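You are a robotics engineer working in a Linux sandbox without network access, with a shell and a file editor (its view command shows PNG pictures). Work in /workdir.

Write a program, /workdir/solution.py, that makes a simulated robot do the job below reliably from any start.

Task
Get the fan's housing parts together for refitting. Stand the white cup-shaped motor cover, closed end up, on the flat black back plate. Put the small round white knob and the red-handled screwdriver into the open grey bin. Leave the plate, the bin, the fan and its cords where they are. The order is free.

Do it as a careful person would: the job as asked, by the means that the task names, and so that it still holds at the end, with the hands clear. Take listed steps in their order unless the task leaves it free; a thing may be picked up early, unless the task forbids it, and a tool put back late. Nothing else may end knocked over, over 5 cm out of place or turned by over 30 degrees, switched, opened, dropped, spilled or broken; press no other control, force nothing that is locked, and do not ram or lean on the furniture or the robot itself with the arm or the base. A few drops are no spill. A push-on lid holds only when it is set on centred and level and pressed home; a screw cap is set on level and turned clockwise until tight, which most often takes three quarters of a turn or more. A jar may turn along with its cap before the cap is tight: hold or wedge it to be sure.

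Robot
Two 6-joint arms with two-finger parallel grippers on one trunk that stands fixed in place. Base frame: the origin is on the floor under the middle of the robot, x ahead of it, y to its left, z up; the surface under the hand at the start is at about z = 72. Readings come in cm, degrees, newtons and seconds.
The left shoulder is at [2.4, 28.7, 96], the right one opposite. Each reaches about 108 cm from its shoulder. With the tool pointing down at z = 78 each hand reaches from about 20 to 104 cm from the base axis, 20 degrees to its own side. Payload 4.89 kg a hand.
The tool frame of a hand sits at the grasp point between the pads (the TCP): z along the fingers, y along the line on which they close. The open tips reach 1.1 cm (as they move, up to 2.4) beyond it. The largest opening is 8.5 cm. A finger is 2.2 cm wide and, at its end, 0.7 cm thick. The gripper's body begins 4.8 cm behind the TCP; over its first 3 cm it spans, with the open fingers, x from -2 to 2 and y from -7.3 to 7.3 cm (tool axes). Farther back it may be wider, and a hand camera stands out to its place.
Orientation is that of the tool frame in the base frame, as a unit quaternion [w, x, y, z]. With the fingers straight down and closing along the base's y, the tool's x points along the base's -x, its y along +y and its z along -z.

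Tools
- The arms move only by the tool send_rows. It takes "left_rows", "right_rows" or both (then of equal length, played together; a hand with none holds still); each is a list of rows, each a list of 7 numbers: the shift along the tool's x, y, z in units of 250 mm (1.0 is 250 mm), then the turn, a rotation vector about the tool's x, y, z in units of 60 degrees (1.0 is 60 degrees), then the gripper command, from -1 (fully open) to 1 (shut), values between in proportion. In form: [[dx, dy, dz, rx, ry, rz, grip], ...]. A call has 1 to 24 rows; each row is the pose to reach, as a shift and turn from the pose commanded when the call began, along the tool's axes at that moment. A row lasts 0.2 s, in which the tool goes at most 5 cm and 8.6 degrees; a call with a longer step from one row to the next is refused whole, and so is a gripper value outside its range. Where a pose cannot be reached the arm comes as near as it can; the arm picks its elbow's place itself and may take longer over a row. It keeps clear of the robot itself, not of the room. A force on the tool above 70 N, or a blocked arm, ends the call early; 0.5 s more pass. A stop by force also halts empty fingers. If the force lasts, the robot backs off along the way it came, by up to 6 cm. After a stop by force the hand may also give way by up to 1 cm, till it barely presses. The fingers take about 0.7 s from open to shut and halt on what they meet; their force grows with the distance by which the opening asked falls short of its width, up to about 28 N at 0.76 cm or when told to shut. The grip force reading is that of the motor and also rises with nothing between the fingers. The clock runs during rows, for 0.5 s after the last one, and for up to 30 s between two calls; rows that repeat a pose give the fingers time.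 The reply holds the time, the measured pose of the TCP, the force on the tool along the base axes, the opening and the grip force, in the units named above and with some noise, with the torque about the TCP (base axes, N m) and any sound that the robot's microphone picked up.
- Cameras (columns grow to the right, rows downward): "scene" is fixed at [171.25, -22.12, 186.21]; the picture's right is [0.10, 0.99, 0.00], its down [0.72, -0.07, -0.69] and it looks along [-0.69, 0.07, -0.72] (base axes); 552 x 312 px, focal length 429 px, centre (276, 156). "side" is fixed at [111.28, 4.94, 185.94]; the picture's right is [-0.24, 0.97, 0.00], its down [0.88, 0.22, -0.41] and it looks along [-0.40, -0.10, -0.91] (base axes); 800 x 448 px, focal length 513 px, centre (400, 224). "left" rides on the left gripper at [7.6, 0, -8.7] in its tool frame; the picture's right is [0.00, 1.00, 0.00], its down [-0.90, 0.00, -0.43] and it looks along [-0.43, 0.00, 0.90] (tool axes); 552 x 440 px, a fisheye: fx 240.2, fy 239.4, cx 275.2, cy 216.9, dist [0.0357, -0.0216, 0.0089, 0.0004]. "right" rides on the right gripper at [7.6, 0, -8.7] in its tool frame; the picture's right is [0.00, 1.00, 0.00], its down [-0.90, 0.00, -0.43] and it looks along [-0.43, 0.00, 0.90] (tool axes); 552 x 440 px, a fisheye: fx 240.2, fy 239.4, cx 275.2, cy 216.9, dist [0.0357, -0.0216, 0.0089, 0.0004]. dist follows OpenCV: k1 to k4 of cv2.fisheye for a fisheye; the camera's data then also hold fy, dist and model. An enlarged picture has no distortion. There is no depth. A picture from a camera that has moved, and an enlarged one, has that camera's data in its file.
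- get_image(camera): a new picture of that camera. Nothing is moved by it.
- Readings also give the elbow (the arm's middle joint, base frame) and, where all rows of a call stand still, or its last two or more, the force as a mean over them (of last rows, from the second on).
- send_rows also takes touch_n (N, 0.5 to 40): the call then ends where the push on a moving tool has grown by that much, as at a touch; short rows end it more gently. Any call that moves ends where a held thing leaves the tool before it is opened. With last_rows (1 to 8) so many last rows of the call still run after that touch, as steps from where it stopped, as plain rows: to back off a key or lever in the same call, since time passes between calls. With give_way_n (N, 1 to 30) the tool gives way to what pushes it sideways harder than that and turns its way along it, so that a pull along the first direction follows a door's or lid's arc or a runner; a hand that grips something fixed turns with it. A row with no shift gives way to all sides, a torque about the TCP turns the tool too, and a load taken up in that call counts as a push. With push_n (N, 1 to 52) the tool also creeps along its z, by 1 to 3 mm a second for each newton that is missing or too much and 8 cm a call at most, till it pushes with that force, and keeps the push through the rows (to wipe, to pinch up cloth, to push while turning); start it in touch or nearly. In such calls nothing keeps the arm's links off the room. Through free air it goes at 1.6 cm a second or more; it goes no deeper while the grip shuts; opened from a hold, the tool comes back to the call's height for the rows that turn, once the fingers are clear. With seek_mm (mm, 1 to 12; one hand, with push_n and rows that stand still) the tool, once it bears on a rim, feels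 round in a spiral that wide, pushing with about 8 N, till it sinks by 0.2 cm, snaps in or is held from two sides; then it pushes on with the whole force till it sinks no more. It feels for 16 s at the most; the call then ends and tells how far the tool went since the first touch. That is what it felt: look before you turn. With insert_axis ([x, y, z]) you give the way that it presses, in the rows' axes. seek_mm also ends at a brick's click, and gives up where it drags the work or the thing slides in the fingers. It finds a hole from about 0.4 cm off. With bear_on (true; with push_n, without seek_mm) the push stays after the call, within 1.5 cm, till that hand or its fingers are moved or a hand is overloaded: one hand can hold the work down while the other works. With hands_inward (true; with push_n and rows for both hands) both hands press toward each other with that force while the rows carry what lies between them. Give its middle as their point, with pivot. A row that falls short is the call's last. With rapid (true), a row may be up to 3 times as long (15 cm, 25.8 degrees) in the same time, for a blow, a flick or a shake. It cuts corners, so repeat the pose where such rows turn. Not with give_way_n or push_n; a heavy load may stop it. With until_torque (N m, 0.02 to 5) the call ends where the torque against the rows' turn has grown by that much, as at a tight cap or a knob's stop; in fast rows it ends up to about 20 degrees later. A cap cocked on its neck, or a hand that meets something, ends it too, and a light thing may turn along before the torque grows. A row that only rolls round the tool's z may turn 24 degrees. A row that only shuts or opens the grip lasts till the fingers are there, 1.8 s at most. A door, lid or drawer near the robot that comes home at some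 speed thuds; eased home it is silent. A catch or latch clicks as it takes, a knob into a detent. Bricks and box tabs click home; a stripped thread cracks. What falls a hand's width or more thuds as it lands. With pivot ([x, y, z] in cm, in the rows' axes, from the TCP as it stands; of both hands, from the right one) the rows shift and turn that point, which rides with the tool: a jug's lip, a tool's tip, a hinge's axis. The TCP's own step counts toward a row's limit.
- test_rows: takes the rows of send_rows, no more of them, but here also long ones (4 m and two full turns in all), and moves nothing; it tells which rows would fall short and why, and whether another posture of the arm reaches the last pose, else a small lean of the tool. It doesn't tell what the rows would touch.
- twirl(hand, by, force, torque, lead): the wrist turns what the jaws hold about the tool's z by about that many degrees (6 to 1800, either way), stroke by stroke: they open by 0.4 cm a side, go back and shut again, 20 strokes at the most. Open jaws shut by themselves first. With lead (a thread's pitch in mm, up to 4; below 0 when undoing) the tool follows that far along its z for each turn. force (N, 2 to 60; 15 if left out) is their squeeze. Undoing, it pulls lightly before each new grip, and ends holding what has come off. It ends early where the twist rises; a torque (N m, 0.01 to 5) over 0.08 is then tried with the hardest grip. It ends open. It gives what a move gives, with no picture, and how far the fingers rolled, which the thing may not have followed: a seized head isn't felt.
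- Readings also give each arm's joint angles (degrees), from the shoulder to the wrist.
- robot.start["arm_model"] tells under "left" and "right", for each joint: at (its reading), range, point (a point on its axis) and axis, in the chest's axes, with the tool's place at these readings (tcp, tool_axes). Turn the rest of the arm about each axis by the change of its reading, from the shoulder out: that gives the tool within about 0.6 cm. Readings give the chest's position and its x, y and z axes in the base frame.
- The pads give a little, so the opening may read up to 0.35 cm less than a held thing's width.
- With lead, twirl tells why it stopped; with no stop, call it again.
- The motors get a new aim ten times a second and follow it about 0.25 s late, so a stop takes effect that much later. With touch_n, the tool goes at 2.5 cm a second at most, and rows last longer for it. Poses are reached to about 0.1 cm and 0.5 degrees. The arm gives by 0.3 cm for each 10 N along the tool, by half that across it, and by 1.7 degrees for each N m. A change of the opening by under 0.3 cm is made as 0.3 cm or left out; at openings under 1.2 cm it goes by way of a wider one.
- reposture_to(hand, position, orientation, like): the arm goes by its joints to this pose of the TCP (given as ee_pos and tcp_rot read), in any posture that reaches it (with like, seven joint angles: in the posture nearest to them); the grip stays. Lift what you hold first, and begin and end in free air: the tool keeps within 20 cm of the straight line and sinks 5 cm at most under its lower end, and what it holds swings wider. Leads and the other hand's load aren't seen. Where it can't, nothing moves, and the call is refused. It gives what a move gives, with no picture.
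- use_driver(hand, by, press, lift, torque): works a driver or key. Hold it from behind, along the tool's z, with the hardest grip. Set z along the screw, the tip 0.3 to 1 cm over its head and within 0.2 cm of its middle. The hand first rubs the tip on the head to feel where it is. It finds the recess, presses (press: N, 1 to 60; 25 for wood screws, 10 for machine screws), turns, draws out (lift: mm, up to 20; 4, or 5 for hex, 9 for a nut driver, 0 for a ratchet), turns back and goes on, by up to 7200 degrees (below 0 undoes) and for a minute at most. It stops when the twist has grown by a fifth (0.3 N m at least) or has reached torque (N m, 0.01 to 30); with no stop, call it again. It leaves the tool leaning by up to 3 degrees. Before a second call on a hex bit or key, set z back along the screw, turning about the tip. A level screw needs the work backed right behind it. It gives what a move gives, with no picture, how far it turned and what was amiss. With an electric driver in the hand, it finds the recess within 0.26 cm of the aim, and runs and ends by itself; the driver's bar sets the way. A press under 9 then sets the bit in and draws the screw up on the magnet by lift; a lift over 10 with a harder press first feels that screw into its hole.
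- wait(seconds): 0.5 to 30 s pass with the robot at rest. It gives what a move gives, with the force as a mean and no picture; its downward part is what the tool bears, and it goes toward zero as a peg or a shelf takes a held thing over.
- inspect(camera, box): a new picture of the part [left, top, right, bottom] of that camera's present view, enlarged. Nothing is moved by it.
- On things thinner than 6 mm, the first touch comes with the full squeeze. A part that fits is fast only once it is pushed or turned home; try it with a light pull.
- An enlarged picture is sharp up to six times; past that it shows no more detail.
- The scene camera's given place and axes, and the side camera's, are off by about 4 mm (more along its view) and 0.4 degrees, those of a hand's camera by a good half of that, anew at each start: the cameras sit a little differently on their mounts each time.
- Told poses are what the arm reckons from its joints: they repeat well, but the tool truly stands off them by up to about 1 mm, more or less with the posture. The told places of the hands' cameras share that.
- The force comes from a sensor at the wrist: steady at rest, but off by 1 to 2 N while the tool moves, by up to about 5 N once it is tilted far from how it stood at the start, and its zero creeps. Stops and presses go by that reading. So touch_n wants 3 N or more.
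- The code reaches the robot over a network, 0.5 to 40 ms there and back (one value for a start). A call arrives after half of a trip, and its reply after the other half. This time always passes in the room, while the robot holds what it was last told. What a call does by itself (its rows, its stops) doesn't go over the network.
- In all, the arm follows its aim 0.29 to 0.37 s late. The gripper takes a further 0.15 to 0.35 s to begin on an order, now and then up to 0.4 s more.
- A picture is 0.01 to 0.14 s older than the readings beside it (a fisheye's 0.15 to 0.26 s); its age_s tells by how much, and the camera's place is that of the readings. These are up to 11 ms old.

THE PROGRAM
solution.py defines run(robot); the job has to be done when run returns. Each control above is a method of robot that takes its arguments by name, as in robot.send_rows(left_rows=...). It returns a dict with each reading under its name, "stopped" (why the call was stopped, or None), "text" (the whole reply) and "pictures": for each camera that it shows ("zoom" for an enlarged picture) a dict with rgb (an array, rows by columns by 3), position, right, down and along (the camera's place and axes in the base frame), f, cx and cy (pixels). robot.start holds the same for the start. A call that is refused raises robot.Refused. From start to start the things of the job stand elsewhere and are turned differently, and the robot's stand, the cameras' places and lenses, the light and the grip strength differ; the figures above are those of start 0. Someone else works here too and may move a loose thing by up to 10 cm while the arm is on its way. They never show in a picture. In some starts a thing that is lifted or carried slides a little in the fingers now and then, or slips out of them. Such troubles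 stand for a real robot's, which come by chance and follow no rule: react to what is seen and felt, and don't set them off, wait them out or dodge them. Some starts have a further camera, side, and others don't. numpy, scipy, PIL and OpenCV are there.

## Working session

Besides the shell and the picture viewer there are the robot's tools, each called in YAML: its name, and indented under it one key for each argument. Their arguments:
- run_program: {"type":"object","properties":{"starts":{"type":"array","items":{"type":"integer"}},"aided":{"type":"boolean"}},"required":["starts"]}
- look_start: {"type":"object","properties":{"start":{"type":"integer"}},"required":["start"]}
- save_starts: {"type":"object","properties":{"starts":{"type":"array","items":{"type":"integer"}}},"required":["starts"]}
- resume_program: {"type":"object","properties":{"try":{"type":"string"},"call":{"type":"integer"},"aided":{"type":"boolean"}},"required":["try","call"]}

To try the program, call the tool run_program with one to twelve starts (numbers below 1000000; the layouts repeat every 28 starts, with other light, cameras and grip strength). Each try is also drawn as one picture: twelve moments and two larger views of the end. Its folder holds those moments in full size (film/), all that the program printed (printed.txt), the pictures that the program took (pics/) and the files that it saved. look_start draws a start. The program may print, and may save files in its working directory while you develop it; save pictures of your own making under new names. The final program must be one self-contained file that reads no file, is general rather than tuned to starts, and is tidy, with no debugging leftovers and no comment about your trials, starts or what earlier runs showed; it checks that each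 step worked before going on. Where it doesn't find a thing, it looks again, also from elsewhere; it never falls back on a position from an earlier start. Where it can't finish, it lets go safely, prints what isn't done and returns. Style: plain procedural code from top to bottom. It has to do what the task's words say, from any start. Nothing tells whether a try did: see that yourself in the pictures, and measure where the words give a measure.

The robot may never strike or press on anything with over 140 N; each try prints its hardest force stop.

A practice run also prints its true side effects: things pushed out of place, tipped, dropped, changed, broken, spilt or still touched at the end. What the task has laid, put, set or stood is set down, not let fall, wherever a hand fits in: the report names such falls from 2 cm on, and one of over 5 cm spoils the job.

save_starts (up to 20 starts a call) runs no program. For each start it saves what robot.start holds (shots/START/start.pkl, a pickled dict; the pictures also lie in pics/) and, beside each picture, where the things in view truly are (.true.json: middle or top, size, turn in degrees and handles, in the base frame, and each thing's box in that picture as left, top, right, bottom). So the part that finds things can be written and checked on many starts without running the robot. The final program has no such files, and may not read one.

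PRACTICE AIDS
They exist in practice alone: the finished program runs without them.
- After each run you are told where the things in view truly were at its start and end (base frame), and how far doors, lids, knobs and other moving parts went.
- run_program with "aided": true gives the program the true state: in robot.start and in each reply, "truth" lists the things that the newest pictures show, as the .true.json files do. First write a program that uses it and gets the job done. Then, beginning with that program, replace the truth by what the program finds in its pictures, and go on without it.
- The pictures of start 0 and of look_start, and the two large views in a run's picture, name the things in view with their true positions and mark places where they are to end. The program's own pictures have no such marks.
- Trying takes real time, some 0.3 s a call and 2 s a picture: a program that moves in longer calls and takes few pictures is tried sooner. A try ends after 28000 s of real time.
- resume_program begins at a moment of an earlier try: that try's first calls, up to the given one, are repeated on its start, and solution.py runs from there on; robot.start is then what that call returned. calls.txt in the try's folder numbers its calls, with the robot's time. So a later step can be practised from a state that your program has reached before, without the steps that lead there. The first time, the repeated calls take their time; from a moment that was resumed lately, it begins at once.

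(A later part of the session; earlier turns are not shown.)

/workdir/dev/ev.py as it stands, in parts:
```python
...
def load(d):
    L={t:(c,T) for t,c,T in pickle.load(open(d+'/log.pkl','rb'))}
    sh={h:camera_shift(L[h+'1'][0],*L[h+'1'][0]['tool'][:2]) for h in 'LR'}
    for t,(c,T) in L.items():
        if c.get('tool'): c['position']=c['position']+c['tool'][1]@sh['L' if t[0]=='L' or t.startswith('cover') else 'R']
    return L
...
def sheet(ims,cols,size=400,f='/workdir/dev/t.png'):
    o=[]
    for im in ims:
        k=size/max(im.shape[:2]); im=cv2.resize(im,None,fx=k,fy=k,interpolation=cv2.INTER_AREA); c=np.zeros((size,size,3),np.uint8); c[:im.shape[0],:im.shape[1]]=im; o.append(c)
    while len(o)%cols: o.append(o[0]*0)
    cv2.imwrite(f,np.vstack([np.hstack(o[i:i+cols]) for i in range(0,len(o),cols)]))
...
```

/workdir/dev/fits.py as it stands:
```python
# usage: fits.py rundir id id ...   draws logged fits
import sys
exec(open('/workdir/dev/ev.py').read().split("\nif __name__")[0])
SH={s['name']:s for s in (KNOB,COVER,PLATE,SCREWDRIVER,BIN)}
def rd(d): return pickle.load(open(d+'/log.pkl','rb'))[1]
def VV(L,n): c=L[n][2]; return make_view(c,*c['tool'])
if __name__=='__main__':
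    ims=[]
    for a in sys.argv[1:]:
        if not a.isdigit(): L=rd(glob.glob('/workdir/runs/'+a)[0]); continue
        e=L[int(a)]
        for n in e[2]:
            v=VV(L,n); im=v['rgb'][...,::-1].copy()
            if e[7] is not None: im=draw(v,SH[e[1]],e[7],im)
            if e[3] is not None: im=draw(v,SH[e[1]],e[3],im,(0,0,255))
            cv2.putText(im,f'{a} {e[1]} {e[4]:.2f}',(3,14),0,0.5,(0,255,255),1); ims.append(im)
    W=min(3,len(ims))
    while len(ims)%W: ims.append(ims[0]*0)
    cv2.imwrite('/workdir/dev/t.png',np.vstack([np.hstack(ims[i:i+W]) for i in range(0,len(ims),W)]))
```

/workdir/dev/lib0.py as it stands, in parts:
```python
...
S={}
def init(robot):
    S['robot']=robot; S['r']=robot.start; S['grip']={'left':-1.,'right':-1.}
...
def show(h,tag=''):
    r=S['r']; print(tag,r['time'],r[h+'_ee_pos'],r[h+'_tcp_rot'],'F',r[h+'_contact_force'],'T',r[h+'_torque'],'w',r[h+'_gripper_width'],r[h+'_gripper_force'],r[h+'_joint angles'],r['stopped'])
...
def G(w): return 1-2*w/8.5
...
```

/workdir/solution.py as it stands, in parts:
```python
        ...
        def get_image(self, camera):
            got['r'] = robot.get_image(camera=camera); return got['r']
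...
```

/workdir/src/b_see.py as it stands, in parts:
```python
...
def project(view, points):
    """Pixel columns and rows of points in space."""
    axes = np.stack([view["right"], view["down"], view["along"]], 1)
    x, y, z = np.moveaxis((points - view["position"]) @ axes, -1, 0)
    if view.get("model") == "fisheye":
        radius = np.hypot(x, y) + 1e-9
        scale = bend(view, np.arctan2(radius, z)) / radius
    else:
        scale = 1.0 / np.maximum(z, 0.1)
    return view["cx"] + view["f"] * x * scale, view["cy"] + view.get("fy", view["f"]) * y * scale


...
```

View /workdir/start0/pics/000_side.png

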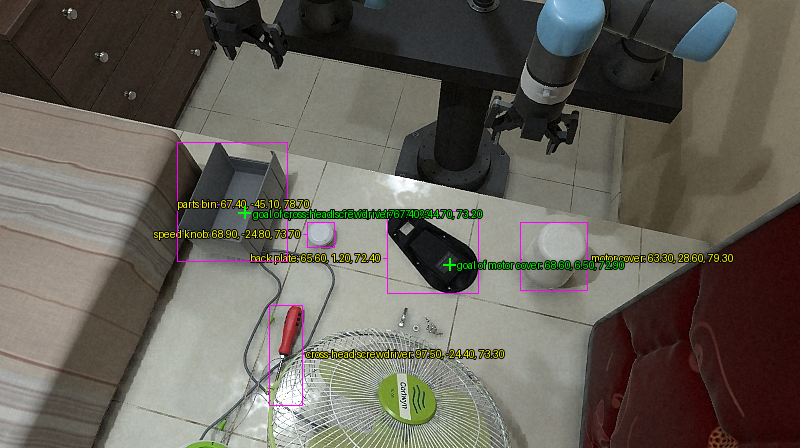

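```bash
cd /workdir && cat dev/tile.py; python dev/tile.py dev/t.png 3 runs/012_start33/pics/040_right.png runs/012_start33/pics/042_right.png runs/012_start33/pics/056_right.png runs/012_start33/pics/059_right.png runs/012_start33/pics/061_right.png runs/012_start33/pics/051_right.png; cat runs/012_start33/printed.txt; python - <<'E'
import pickle
L=pickle.load(open('runs/012_start33/log.pkl','rb'))[1]
for i,e in enumerate(L[38:60]):
    if e[0]=='move': print(i+38,e[1],e[2]['right_ee_pos'],e[2]['right_tcp_rot'],e[2]['right_gripper_width'],e[2].get('sound'), e[3].get('speed knob'))
E
sed -n 40,52p runs/012_start33/calls.txt
```

```text
import sys,cv2,numpy as np
out=sys.argv[1]; cols=int(sys.argv[2]); fs=sys.argv[3:]
ims=[cv2.imread(f) for f in fs]
W,H=552,440
o=[]
for f,im in zip(fs,ims):
    s=min(W/im.shape[1],H/im.shape[0]); im=cv2.resize(im,None,fx=s,fy=s,interpolation=cv2.INTER_AREA) if s!=1 else im
    c=np.zeros((H,W,3),np.uint8); c[:im.shape[0],:im.shape[1]]=im[:H,:W]
    t=f.split('/'); cv2.putText(c,(t[1] if len(t)>2 else '')+' '+t[-1],(3,14),0,0.45,(0,255,255),1); o.append(c)
while len(o)%cols: o.append(o[0]*0)
cv2.imwrite(out,np.vstack([np.hstack(o[i:i+cols]) for i in range(0,len(o),cols)]))
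knob: the knob is not in the fingers
knob: the knob is not in the fingers
knob: the knob is not in the fingers
knob: the knob is not in the fingers
Not done: knob
39 ['move', 'find', 'bring_to_bin'] [51.89, -26.02, 111.96] [0.0, 0.0, 1.0, 0.0] 8.48 None {'name': 'speed knob', 'centre': [47.1, -30.9, 73.7], 'size': [6.2, 6.2, 3.5], 'yaw': -155.0, 'tilt': 0, 'foot_top_z': [72.0, 75.5], 'handles': [[47.1, -30.9, 74.8]]}
42 ['move', 'home_in', 'pick_up'] [46.68, -30.6, 92.16] [0.028, 0.697, 0.716, -0.029] 8.48 None {'name': 'speed knob', 'centre': [47.1, -30.9, 73.7], 'size': [6.2, 6.2, 3.5], 'yaw': -155.0, 'tilt': 0, 'foot_top_z': [72.0, 75.5], 'handles': [[47.1, -30.9, 74.8]]}
45 ['move', 'home_in', 'pick_up'] [47.04, -31.0, 82.22] [0.037, 0.699, 0.713, -0.034] 8.48 None {'name': 'speed knob', 'centre': [47.1, -30.9, 73.7], 'size': [6.2, 6.2, 3.5], 'yaw': -155.0, 'tilt': 0, 'foot_top_z': [72.0, 75.5], 'handles': [[47.1, -30.9, 74.8]]}
48 ['move', 'pick_up', 'bring_to_bin'] [47.12, -30.91, 75.24] [0.037, 0.699, 0.713, -0.034] 8.48 None {'name': 'speed knob', 'centre': [47.1, -30.9, 73.7], 'size': [6.2, 6.2, 3.5], 'yaw': -155.0, 'tilt': 0, 'foot_top_z': [72.0, 75.5], 'handles': [[47.1, -30.9, 74.8]]}
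49 ['nudge', 'set_opening', 'pick_up'] [47.12, -30.91, 75.24] [0.037, 0.699, 0.713, -0.034] 0.0 None {'name': 'speed knob', 'centre': [47.1, -30.9, 73.7], 'size': [6.2, 6.2, 3.5], 'yaw': -155.0, 'tilt': 0, 'foot_top_z': [72.0, 75.5], 'handles': [[47.1, -30.9, 74.8]]}
50 ['nudge', 'set_opening', 'back_out'] [47.12, -30.91, 75.24] [0.037, 0.699, 0.713, -0.034] 1.27 None {'name': 'speed knob', 'centre': [47.1, -30.9, 73.7], 'size': [6.2, 6.2, 3.5], 'yaw': -155.0, 'tilt': 0, 'foot_top_z': [72.0, 75.5], 'handles': [[47.1, -30.9, 74.8]]}
51 ['move', 'back_out', 'bring_to_bin'] [47.06, -30.88, 92.12] [0.032, 0.699, 0.714, -0.032] 1.27 None {'name': 'speed knob', 'centre': [47.1, -30.9, 73.7], 'size': [6.2, 6.2, 3.5], 'yaw': -155.0, 'tilt': 0, 'foot_top_z': [72.0, 75.5], 'handles': [[47.1, -30.9, 74.8]]}
52 ['move', 'rise', 'back_out'] [47.1, -30.88, 94.06] [0.032, 0.699, 0.714, -0.032] 1.27 None {'name': 'speed knob', 'centre': [47.1, -30.9, 73.7], 'size': [6.2, 6.2, 3.5], 'yaw': -155.0, 'tilt': 0, 'foot_top_z': [72.0, 75.5], 'handles': [[47.1, -30.9, 74.8]]}
53 ['move', 'view_bin', 'bring_to_bin'] [65.66, -44.62, 98.96] [-0.106, -0.013, 0.994, -0.001] 8.52 None {'name': 'speed knob', 'centre': [47.1, -30.9, 73.7], 'size': [6.2, 6.2, 3.5], 'yaw': -155.0, 'tilt': 0, 'foot_top_z': [72.0, 75.5], 'handles': [[47.1, -30.9, 74.8]]}
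57 ['move', 'find', 'bring_to_bin'] [51.97, -25.95, 111.97] [0.002, 0.001, 1.0, 0.002] 8.52 None {'name': 'speed knob', 'centre': [47.7, -23.9, 73.7], 'size': [6.2, 6.2, 3.5], 'yaw': -169.0, 'tilt': 180, 'foot_top_z': [72.0, 75.5], 'handles': [[47.7, -23.9, 72.7]]}
40 72.5 s send_rows
41 72.5 s get_image
42 75.2 s send_rows
43 75.3 s get_image
44 78.8 s send_rows
45 78.8 s get_image
46 80.7 s send_rows
47 80.7 s get_image
48 82.0 s send_rows
49 82.0 s get_image
50 85.8 s send_rows
51 88.5 s send_rows
52 90.7 s send_rows
```

View /workdir/dev/t.png

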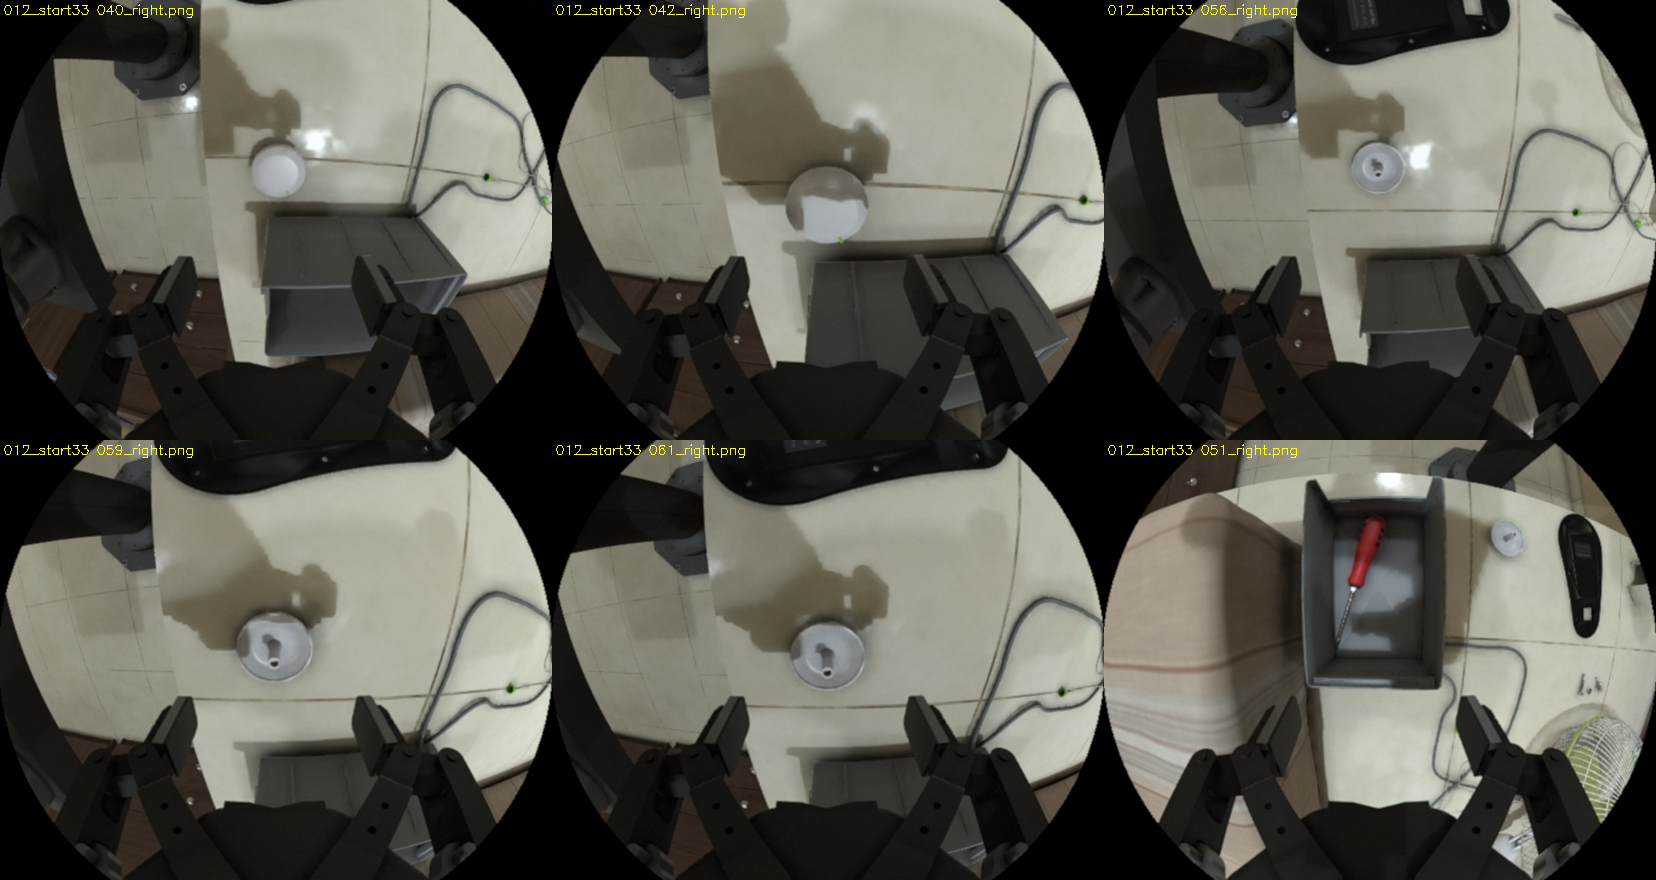

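```bash
cd /workdir && sed -n 28,40p runs/012_start33/calls.txt; cat dev/lib0.py > solution.py; cat >> solution.py <<'E'
def run(robot):
    init(robot)
    show('right','start')
    def z(n):
        robot.inspect(camera='right',box=[150,170,400,380])
        r=robot.get_image(camera='side')
        for t in r.get('truth',[]):
            if t['name']=='speed knob': print('   ',t)
    z(0)
    for w in (7.2,6.6,6.2,5.8,5.0,0.0):
        S['grip']['right']=G(w)
        S['r']=robot.send_rows(right_rows=[[0,0,0,0,0,0,G(w)]]*3); show('right',f'w{w}'); z(w)
E
```

```text
28 49.1 s get_image
29 51.8 s send_rows
30 51.9 s get_image
31 55.4 s send_rows
32 55.4 s get_image
33 57.2 s send_rows
34 57.3 s get_image
35 61.1 s send_rows
36 63.5 s send_rows
37 65.2 s send_rows
38 67.9 s send_rows
39 69.0 s send_rows
40 72.5 s send_rows
```

resume_program:
  try: "012_start33"
  call: 35
  aided: true

```text
start 33: the program ran to its end; ended at 71 s after 20 calls; force stops 0; side effects: none; picture: runs/013_start33/film.png
truly, at the start (base frame, cm): motor cover middle [48.3, 18.6, 79.3], turned -12.0 degrees; back plate middle [50.9, -4.1, 72.4], turned -82.0 degrees; speed knob middle [47.1, -30.9, 73.7], turned -155.0 degrees; parts bin middle [57.4, -45.1, 78.7], turned -89.0 degrees; cross-head screwdriver middle [87.5, -24.4, 73.3], turned 93.0 degrees
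truly, at the end (base frame, cm): motor cover middle [48.3, 18.6, 79.3], turned -12.0 degrees; back plate middle [50.9, -4.1, 72.4], turned -82.0 degrees; speed knob middle [47.7, -23.9, 73.7], turned -169.0 degrees; parts bin middle [57.4, -45.0, 78.6], turned -89.0 degrees; cross-head screwdriver middle [57.5, -48.2, 73.8], turned 73.0 degrees; swing cord toggle middle [81.1, -30.0, 72.5], turned -98.0 degrees; mains cord middle [85.6, -27.7, 73.1]; pivot bolt middle [73.3, -1.1, 72.5], turned -93.0 degrees
truly, parts that move: fan base turns from -8 (shut) to 25 (open) degrees: 0 at the start, 0 to 0 on the way, 0 at the end; fan rotor turns from 0 (shut) to 360 (open) degrees: 0 at the start, 0 to 0 on the way, 0 at the end; swivel neck turns from -40 (shut) to 40 (open) degrees: -24.6 at the start, -24.6 to -24.6 on the way, -24.6 at the end
start 61.1 [47.1, -30.91, 75.21] [0.037, 0.699, 0.713, -0.033] F [0.2, 0.2, 0.5] T [0.0, 0.05, 0.02] w 8.48 0.0 [0.1, 22.0, 0.0, 135.4, 157.6, 95.7, 88.9] None
    {'name': 'speed knob', 'centre': [47.7, -23.9, 73.7], 'size': [6.2, 6.2, 3.5], 'yaw': -169.0, 'tilt': 180, 'foot_top_z': [72.0, 75.5], 'handles': [[47.7, -23.9, 72.7]]}
w7.2 63.1 [47.1, -30.91, 75.21] [0.037, 0.699, 0.713, -0.033] F [0.2, 0.4, 0.6] T [-0.02, 0.04, 0.01] w 7.2 0.1 [0.1, 22.0, 0.0, 135.4, 157.6, 95.7, 88.9] None
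    {'name': 'speed knob', 'centre': [47.7, -23.9, 73.7], 'size': [6.2, 6.2, 3.5], 'yaw': -169.0, 'tilt': 180, 'foot_top_z': [72.0, 75.5], 'handles': [[47.7, -23.9, 72.7]]}
w6.6 64.9 [47.1, -30.91, 75.21] [0.037, 0.699, 0.713, -0.033] F [0.1, 0.1, 0.5] T [0.01, 0.03, 0.02] w 6.6 0.1 [0.1, 22.0, 0.0, 135.4, 157.6, 95.7, 88.9] None
    {'name': 'speed knob', 'centre': [47.7, -23.9, 73.7], 'size': [6.2, 6.2, 3.5], 'yaw': -169.0, 'tilt': 180, 'foot_top_z': [72.0, 75.5], 'handles': [[47.7, -23.9, 72.7]]}
w6.2 66.3 [47.1, -30.91, 75.21] [0.037, 0.699, 0.713, -0.033] F [0.2, 0.2, 0.6] T [-0.01, 0.06, 0.01] w 6.2 0.1 [0.1, 22.0, 0.0, 135.4, 157.6, 95.7, 88.9] None
    {'name': 'speed knob', 'centre': [47.7, -23.9, 73.7], 'size': [6.2, 6.2, 3.5], 'yaw': -169.0, 'tilt': 180, 'foot_top_z': [72.0, 75.5], 'handles': [[47.7, -23.9, 72.7]]}
w5.8 67.6 [47.1, -30.91, 75.21] [0.037, 0.699, 0.713, -0.033] F [0.3, 0.2, 0.5] T [0.0, 0.07, 0.0] w 5.8 0.1 [0.1, 22.0, 0.0, 135.4, 157.6, 95.7, 88.9] None
    {'name': 'speed knob', 'centre': [47.7, -23.9, 73.7], 'size': [6.2, 6.2, 3.5], 'yaw': -169.0, 'tilt': 180, 'foot_top_z': [72.0, 75.5], 'handles': [[47.7, -23.9, 72.7]]}
w5.0 69.4 [47.1, -30.91, 75.21] [0.037, 0.699, 0.713, -0.033] F [0.2, 0.2, 0.4] T [0.0, 0.05, 0.01] w 5.01 0.2 [0.1, 22.0, 0.0, 135.4, 157.6, 95.7, 88.9] None
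    {'name': 'speed knob', 'centre': [47.7, -23.9, 73.7], 'size': [6.2, 6.2, 3.5], 'yaw': -169.0, 'tilt': 180, 'foot_top_z': [72.0, 75.5], 'handles': [[47.7, -23.9, 72.7]]}
w0.0 71.4 [47.1, -30.91, 75.21] [0.037, 0.699, 0.713, -0.033] F [0.3, 0.2, 0.5] T [0.0, 0.07, 0.01] w 0.0 27.9 [0.1, 22.0, 0.0, 135.4, 157.6, 95.7, 88.9] None
    {'name': 'speed knob', 'centre': [47.7, -23.9, 73.7], 'size': [6.2, 6.2, 3.5], 'yaw': -169.0, 'tilt': 180, 'foot_top_z': [72.0, 75.5], 'handles': [[47.7, -23.9, 72.7]]}
```

```bash
cd /workdir && for s in 29 34 39 40 30; do echo == $s; grep -n "knob" runs/012_start$s/trace.txt | head -14; done; python - <<'E'
import sys; sys.argv=['x']
exec(open('/workdir/dev/fits.py').read().split("\nif __name__=='__main__':\n    ims")[0])
ims=[]
for s in (29,34,39,40,33):
    L=rd(f'runs/012_start{s}'); seen=set()
    for i,e in enumerate(L):
        if e[0]=='look' and e[1]=='right' and 'speed knob' in e[3]:
            t=e[3]['speed knob']; v=VV(L,i); c=np.array(t['centre'])
            d=np.linalg.norm(c-v['position']); key=(t['tilt'],round(d/6))
            if t['tilt']<5 or key in seen or d>45: continue
            seen.add(key)
            u,w=project(v,c[None]); r=int(240*5/d)
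            u,w=int(u[0]),int(w[0])
            if not(r<u<552-r and r<w<440-r): continue
            im=cv2.resize(v['rgb'][w-r:w+r,u-r:u+r,::-1],(260,260),interpolation=cv2.INTER_CUBIC).copy()
            cv2.putText(im,f"{s}#{i} t{t['tilt']} d{d:.0f}",(3,14),0,0.5,(0,255,255),1); ims.append(im); print(s,i,t)
sheet(ims,6,260)
E
```

```text
== 29
31:      see#38 knob [63.1 -37.8 72.8 0.0 0.0] score 0.34 err [3.70 -18.99 0.77 0.00 0.00] 0.0s
33:      see#41 knob [59.6 -18.8 72.0 0.0 0.0] score 0.73 err [0.19 -0.02 0.00 0.00 0.00] 0.2s
35:      see#44 knob [59.5 -18.8 72.0 0.0 0.0] score 0.70 err [0.06 0.01 0.00 0.00 0.00] 0.1s
37:      see#47 knob [59.4 -18.7 72.0 0.0 0.0] score 0.61 err [0.02 0.09 0.00 0.00 0.00] 0.1s
51:      see#63 knob [63.3 -37.7 72.8 0.0 0.0] score 0.31 err [2.29 -1.28 2.29 0.00 -41.00] 0.0s
53:      see#66 knob [61.0 -37.1 72.0 0.0 0.0] score 0.46 err [0.00 -0.69 1.50 0.00 -41.00] 0.2s
55:      see#69 knob [61.0 -37.0 72.0 0.0 0.0] score 0.38 err [0.01 -0.64 1.50 0.00 -41.00] 0.1s
60:      see#75 knob [63.4 -38.3 72.7 0.0 0.0] score 0.27 err [2.41 -1.85 2.17 0.00 -41.00] 0.1s
62:      see#78 knob [60.9 -37.1 72.0 0.0 0.0] score 0.45 err [-0.08 -0.70 1.50 0.00 -41.00] 0.2s
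64:      see#81 knob [60.9 -37.0 72.0 0.0 0.0] score 0.40 err [-0.14 -0.58 1.50 0.00 -41.00] 0.1s
69:      see#87 knob [63.1 -37.8 72.8 0.0 0.0] score 0.33 err [2.10 -1.41 2.27 0.00 -41.00] 0.1s
71:      see#90 knob [61.0 -37.1 72.0 0.0 0.0] score 0.44 err [-0.04 -0.66 1.50 0.00 -41.00] 0.2s
73:      see#93 knob [61.0 -36.9 72.0 0.0 0.0] score 0.43 err [0.02 -0.54 1.50 0.00 -41.00] 0.1s
79:      see#100 knob [62.0 -37.5 72.4 0.0 0.0] score 0.32 err [1.05 -1.21 2.02 0.00 -43.00] 0.1s
== 34
31:      see#38 knob [68.2 -33.9 72.8 0.0 0.0] score 0.33 err [-1.39 -11.35 0.81 0.00 0.00] 0.0s
33:      see#41 knob [69.2 -22.5 72.0 0.0 0.0] score 0.74 err [-0.36 0.05 0.00 0.00 0.00] 0.2s
35:      see#44 knob [69.6 -22.5 72.0 0.0 0.0] score 0.74 err [0.01 -0.04 0.00 0.00 0.00] 0.1s
37:      see#47 knob [69.6 -22.5 72.0 0.0 0.0] score 0.59 err [0.01 0.05 0.00 0.00 0.00] 0.1s
51:      see#63 knob [65.0 -32.8 72.5 0.0 0.0] score 0.34 err [-0.90 -0.69 2.41 0.00 -42.00] 0.0s
53:      see#66 knob [82.1 -24.2 72.0 0.0 0.0] score 0.43 err [16.15 7.95 1.90 0.00 -42.00] 0.2s
55:      see#69 knob [79.0 -20.2 72.0 0.0 0.0] score 0.36 err [13.08 11.94 1.90 0.00 -42.00] 0.1s
60:      see#75 knob [65.1 -32.7 72.6 0.0 0.0] score 0.35 err [-0.79 -0.60 2.52 0.00 -42.00] 0.1s
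62:      see#78 knob [65.7 -32.5 72.0 0.0 0.0] score 0.42 err [-0.16 -0.44 1.90 0.00 -42.00] 0.2s
64:      see#81 knob [65.7 -32.5 72.0 0.0 0.0] score 0.29 err [-0.23 -0.38 1.90 0.00 -42.00] 0.1s
69:      see#87 knob [65.2 -32.7 72.7 0.0 0.0] score 0.37 err [-0.72 -0.60 2.56 0.00 -42.00] 0.1s
71:      see#90 knob [82.1 -24.2 72.0 0.0 0.0] score 0.44 err [16.24 7.95 1.90 0.00 -42.00] 0.2s
73:      see#93 knob [79.0 -20.1 72.0 0.0 0.0] score 0.37 err [13.10 11.97 1.90 0.00 -42.00] 0.1s
78:      see#99 knob [65.1 -32.8 72.5 0.0 0.0] score 0.40 err [-0.84 -0.70 2.38 0.00 -42.00] 0.0s
== 39
56:      see#71 knob [63.5 -28.9 72.8 0.0 0.0] score 0.24 err [9.69 -24.43 0.81 0.00 0.00] 0.0s
58:      see#74 knob [53.5 -4.6 72.0 0.0 0.0] score 0.75 err [-0.30 -0.12 0.00 0.00 0.00] 0.2s
60:      see#77 knob [53.8 -4.5 72.0 0.0 0.0] score 0.72 err [-0.04 -0.04 0.00 0.00 0.00] 0.1s
62:      see#80 knob [53.9 -4.6 72.0 0.0 0.0] score 0.73 err [0.09 -0.05 0.00 0.00 0.00] 0.1s
76:      see#96 knob [64.2 -29.6 72.6 0.0 0.0] score 0.26 err [3.55 -3.48 2.13 0.00 -42.00] 0.0s
78:      see#99 knob [60.3 -26.7 72.0 0.0 0.0] score 0.44 err [-0.34 -0.59 1.50 0.00 -42.00] 0.2s
80:      see#102 knob [60.2 -26.5 72.0 0.0 0.0] score 0.38 err [-0.36 -0.39 1.50 0.00 -42.00] 0.1s
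85:      see#108 knob [60.6 -27.1 72.6 0.0 0.0] score 0.27 err [0.05 -1.04 2.06 0.00 -42.00] 0.0s
87:      see#111 knob [60.4 -26.8 72.0 0.0 0.0] score 0.43 err [-0.19 -0.71 1.50 0.00 -42.00] 0.2s
89:      see#114 knob [51.5 -18.9 72.0 0.0 0.0] score 0.36 err [-9.10 7.15 1.50 0.00 -42.00] 0.1s
94:      see#120 knob [60.8 -27.1 72.5 0.0 0.0] score 0.28 err [0.15 -1.03 2.02 0.00 -42.00] 0.0s
96:      see#123 knob [60.3 -26.8 72.0 0.0 0.0] score 0.45 err [-0.29 -0.71 1.50 0.00 -42.00] 0.2s
98:      see#126 knob [51.6 -18.9 72.0 0.0 0.0] score 0.38 err [-9.02 7.20 1.50 0.00 -42.00] 0.1s
103:      see#132 knob [60.7 -27.1 72.5 0.0 0.0] score 0.28 err [0.10 -1.02 2.01 0.00 -42.00] 0.0s
== 40
68:      see#87 knob [94.0 -27.3 72.4 0.0 0.0] score 0.29 err [46.90 -11.65 0.42 0.00 0.00] 0.1s
70:      see#90 knob [47.0 -15.7 72.0 0.0 0.0] score 0.69 err [-0.10 -0.01 0.00 0.00 0.00] 0.2s
72:      see#93 knob [47.1 -15.6 72.0 0.0 0.0] score 0.77 err [-0.01 0.06 0.00 0.00 0.00] 0.1s
74:      see#96 knob [47.2 -15.6 72.0 0.0 0.0] score 0.78 err [0.07 0.14 0.00 0.00 0.00] 0.1s
87:      see#111 knob [92.6 -19.3 72.4 0.0 0.0] score 0.28 err [35.16 -11.51 0.40 0.00 -180.00] 0.1s
89:      see#114 knob [56.9 -8.4 72.0 0.0 0.0] score 0.79 err [-0.49 -0.65 0.00 0.00 -180.00] 0.2s
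91:      see#117 knob [57.4 -7.4 72.0 0.0 0.0] score 0.45 err [0.00 0.44 0.00 0.00 -180.00] 0.1s
93:      see#120 knob [57.4 -6.6 72.0 0.0 0.0] score 0.59 err [-0.04 1.19 0.00 0.00 -180.00] 0.1s
95:      see#123 knob [57.5 -6.5 72.0 0.0 0.0] score 0.60 err [0.10 1.25 0.00 0.00 -180.00] 0.1s
== 30
29 53 {'name': 'speed knob', 'centre': [70.5, -39.6, 97.6], 'size': [6.2, 6.2, 3.5], 'yaw': -21.0, 'tilt': 14, 'foot_top_z': [95.0, 100.2], 'handles': [[70.7, -39.7, 98.6]]}
29 61 {'name': 'speed knob', 'centre': [61.0, -36.4, 74.5], 'size': [6.2, 6.2, 3.5], 'yaw': -99.0, 'tilt': 41, 'foot_top_z': [70.5, 78.5], 'handles': [[60.3, -36.5, 75.3]]}
29 68 {'name': 'speed knob', 'centre': [61.0, -36.4, 74.5], 'size': [6.2, 6.2, 3.5], 'yaw': -99.0, 'tilt': 41, 'foot_top_z': [70.5, 78.5], 'handles': [[60.3, -36.5, 75.3]]}
29 98 {'name': 'speed knob', 'centre': [61.0, -36.3, 74.3], 'size': [6.2, 6.2, 3.5], 'yaw': -96.0, 'tilt': 43, 'foot_top_z': [70.4, 78.1], 'handles': [[60.3, -36.4, 75.0]]}
34 53 {'name': 'speed knob', 'centre': [74.9, -34.4, 97.7], 'size': [6.2, 6.2, 3.5], 'yaw': 11.0, 'tilt': 23, 'foot_top_z': [94.6, 100.7], 'handles': [[75.3, -34.4, 98.6]]}
34 61 {'name': 'speed knob', 'centre': [65.9, -32.1, 74.3], 'size': [6.2, 6.2, 3.5], 'yaw': -76.0, 'tilt': 42, 'foot_top_z': [70.1, 78.6], 'handles': [[65.5, -32.7, 75.1]]}
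34 80 {'name': 'speed knob', 'centre': [65.9, -32.1, 74.3], 'size': [6.2, 6.2, 3.5], 'yaw': -76.0, 'tilt': 42, 'foot_top_z': [70.1, 78.6], 'handles': [[65.5, -32.7, 75.1]]}
39 86 {'name': 'speed knob', 'centre': [70.0, -29.5, 97.7], 'size': [6.2, 6.2, 3.5], 'yaw': 74.0, 'tilt': 14, 'foot_top_z': [95.2, 100.2], 'handles': [[70.2, -29.6, 98.7]]}
39 94 {'name': 'speed knob', 'centre': [60.6, -26.1, 74.3], 'size': [6.2, 6.2, 3.5], 'yaw': 0.0, 'tilt': 42, 'foot_top_z': [70.5, 78.1], 'handles': [[59.9, -25.9, 75.1]]}
39 101 {'name': 'speed knob', 'centre': [60.6, -26.1, 74.3], 'size': [6.2, 6.2, 3.5], 'yaw': 0.0, 'tilt': 42, 'foot_top_z': [70.5, 78.1], 'handles': [[59.9, -25.9, 75.1]]}
40 116 {'name': 'speed knob', 'centre': [57.4, -7.8, 73.7], 'size': [6.2, 6.2, 3.5], 'yaw': 46.0, 'tilt': 180, 'foot_top_z': [72.0, 75.5], 'handles': [[57.4, -7.8, 72.7]]}
40 119 {'name': 'speed knob', 'centre': [57.4, -7.8, 73.7], 'size': [6.2, 6.2, 3.5], 'yaw': 46.0, 'tilt': 180, 'foot_top_z': [72.0, 75.5], 'handles': [[57.4, -7.8, 72.7]]}
40 141 {'name': 'speed knob', 'centre': [57.6, -7.7, 73.7], 'size': [6.2, 6.2, 3.5], 'yaw': 67.0, 'tilt': 180, 'foot_top_z': [72.0, 75.5], 'handles': [[57.6, -7.7, 72.7]]}
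33 54 {'name': 'speed knob', 'centre': [47.7, -23.9, 73.7], 'size': [6.2, 6.2, 3.5], 'yaw': -169.0, 'tilt': 180, 'foot_top_z': [72.0, 75.5], 'handles': [[47.7, -23.9, 72.7]]}
33 61 {'name': 'speed knob', 'centre': [47.7, -23.9, 73.7], 'size': [6.2, 6.2, 3.5], 'yaw': -169.0, 'tilt': 180, 'foot_top_z': [72.0, 75.5], 'handles': [[47.7, -23.9, 72.7]]}
33 64 {'name': 'speed knob', 'centre': [47.7, -23.9, 73.7], 'size': [6.2, 6.2, 3.5], 'yaw': -169.0, 'tilt': 180, 'foot_top_z': [72.0, 75.5], 'handles': [[47.7, -23.9, 72.7]]}
```

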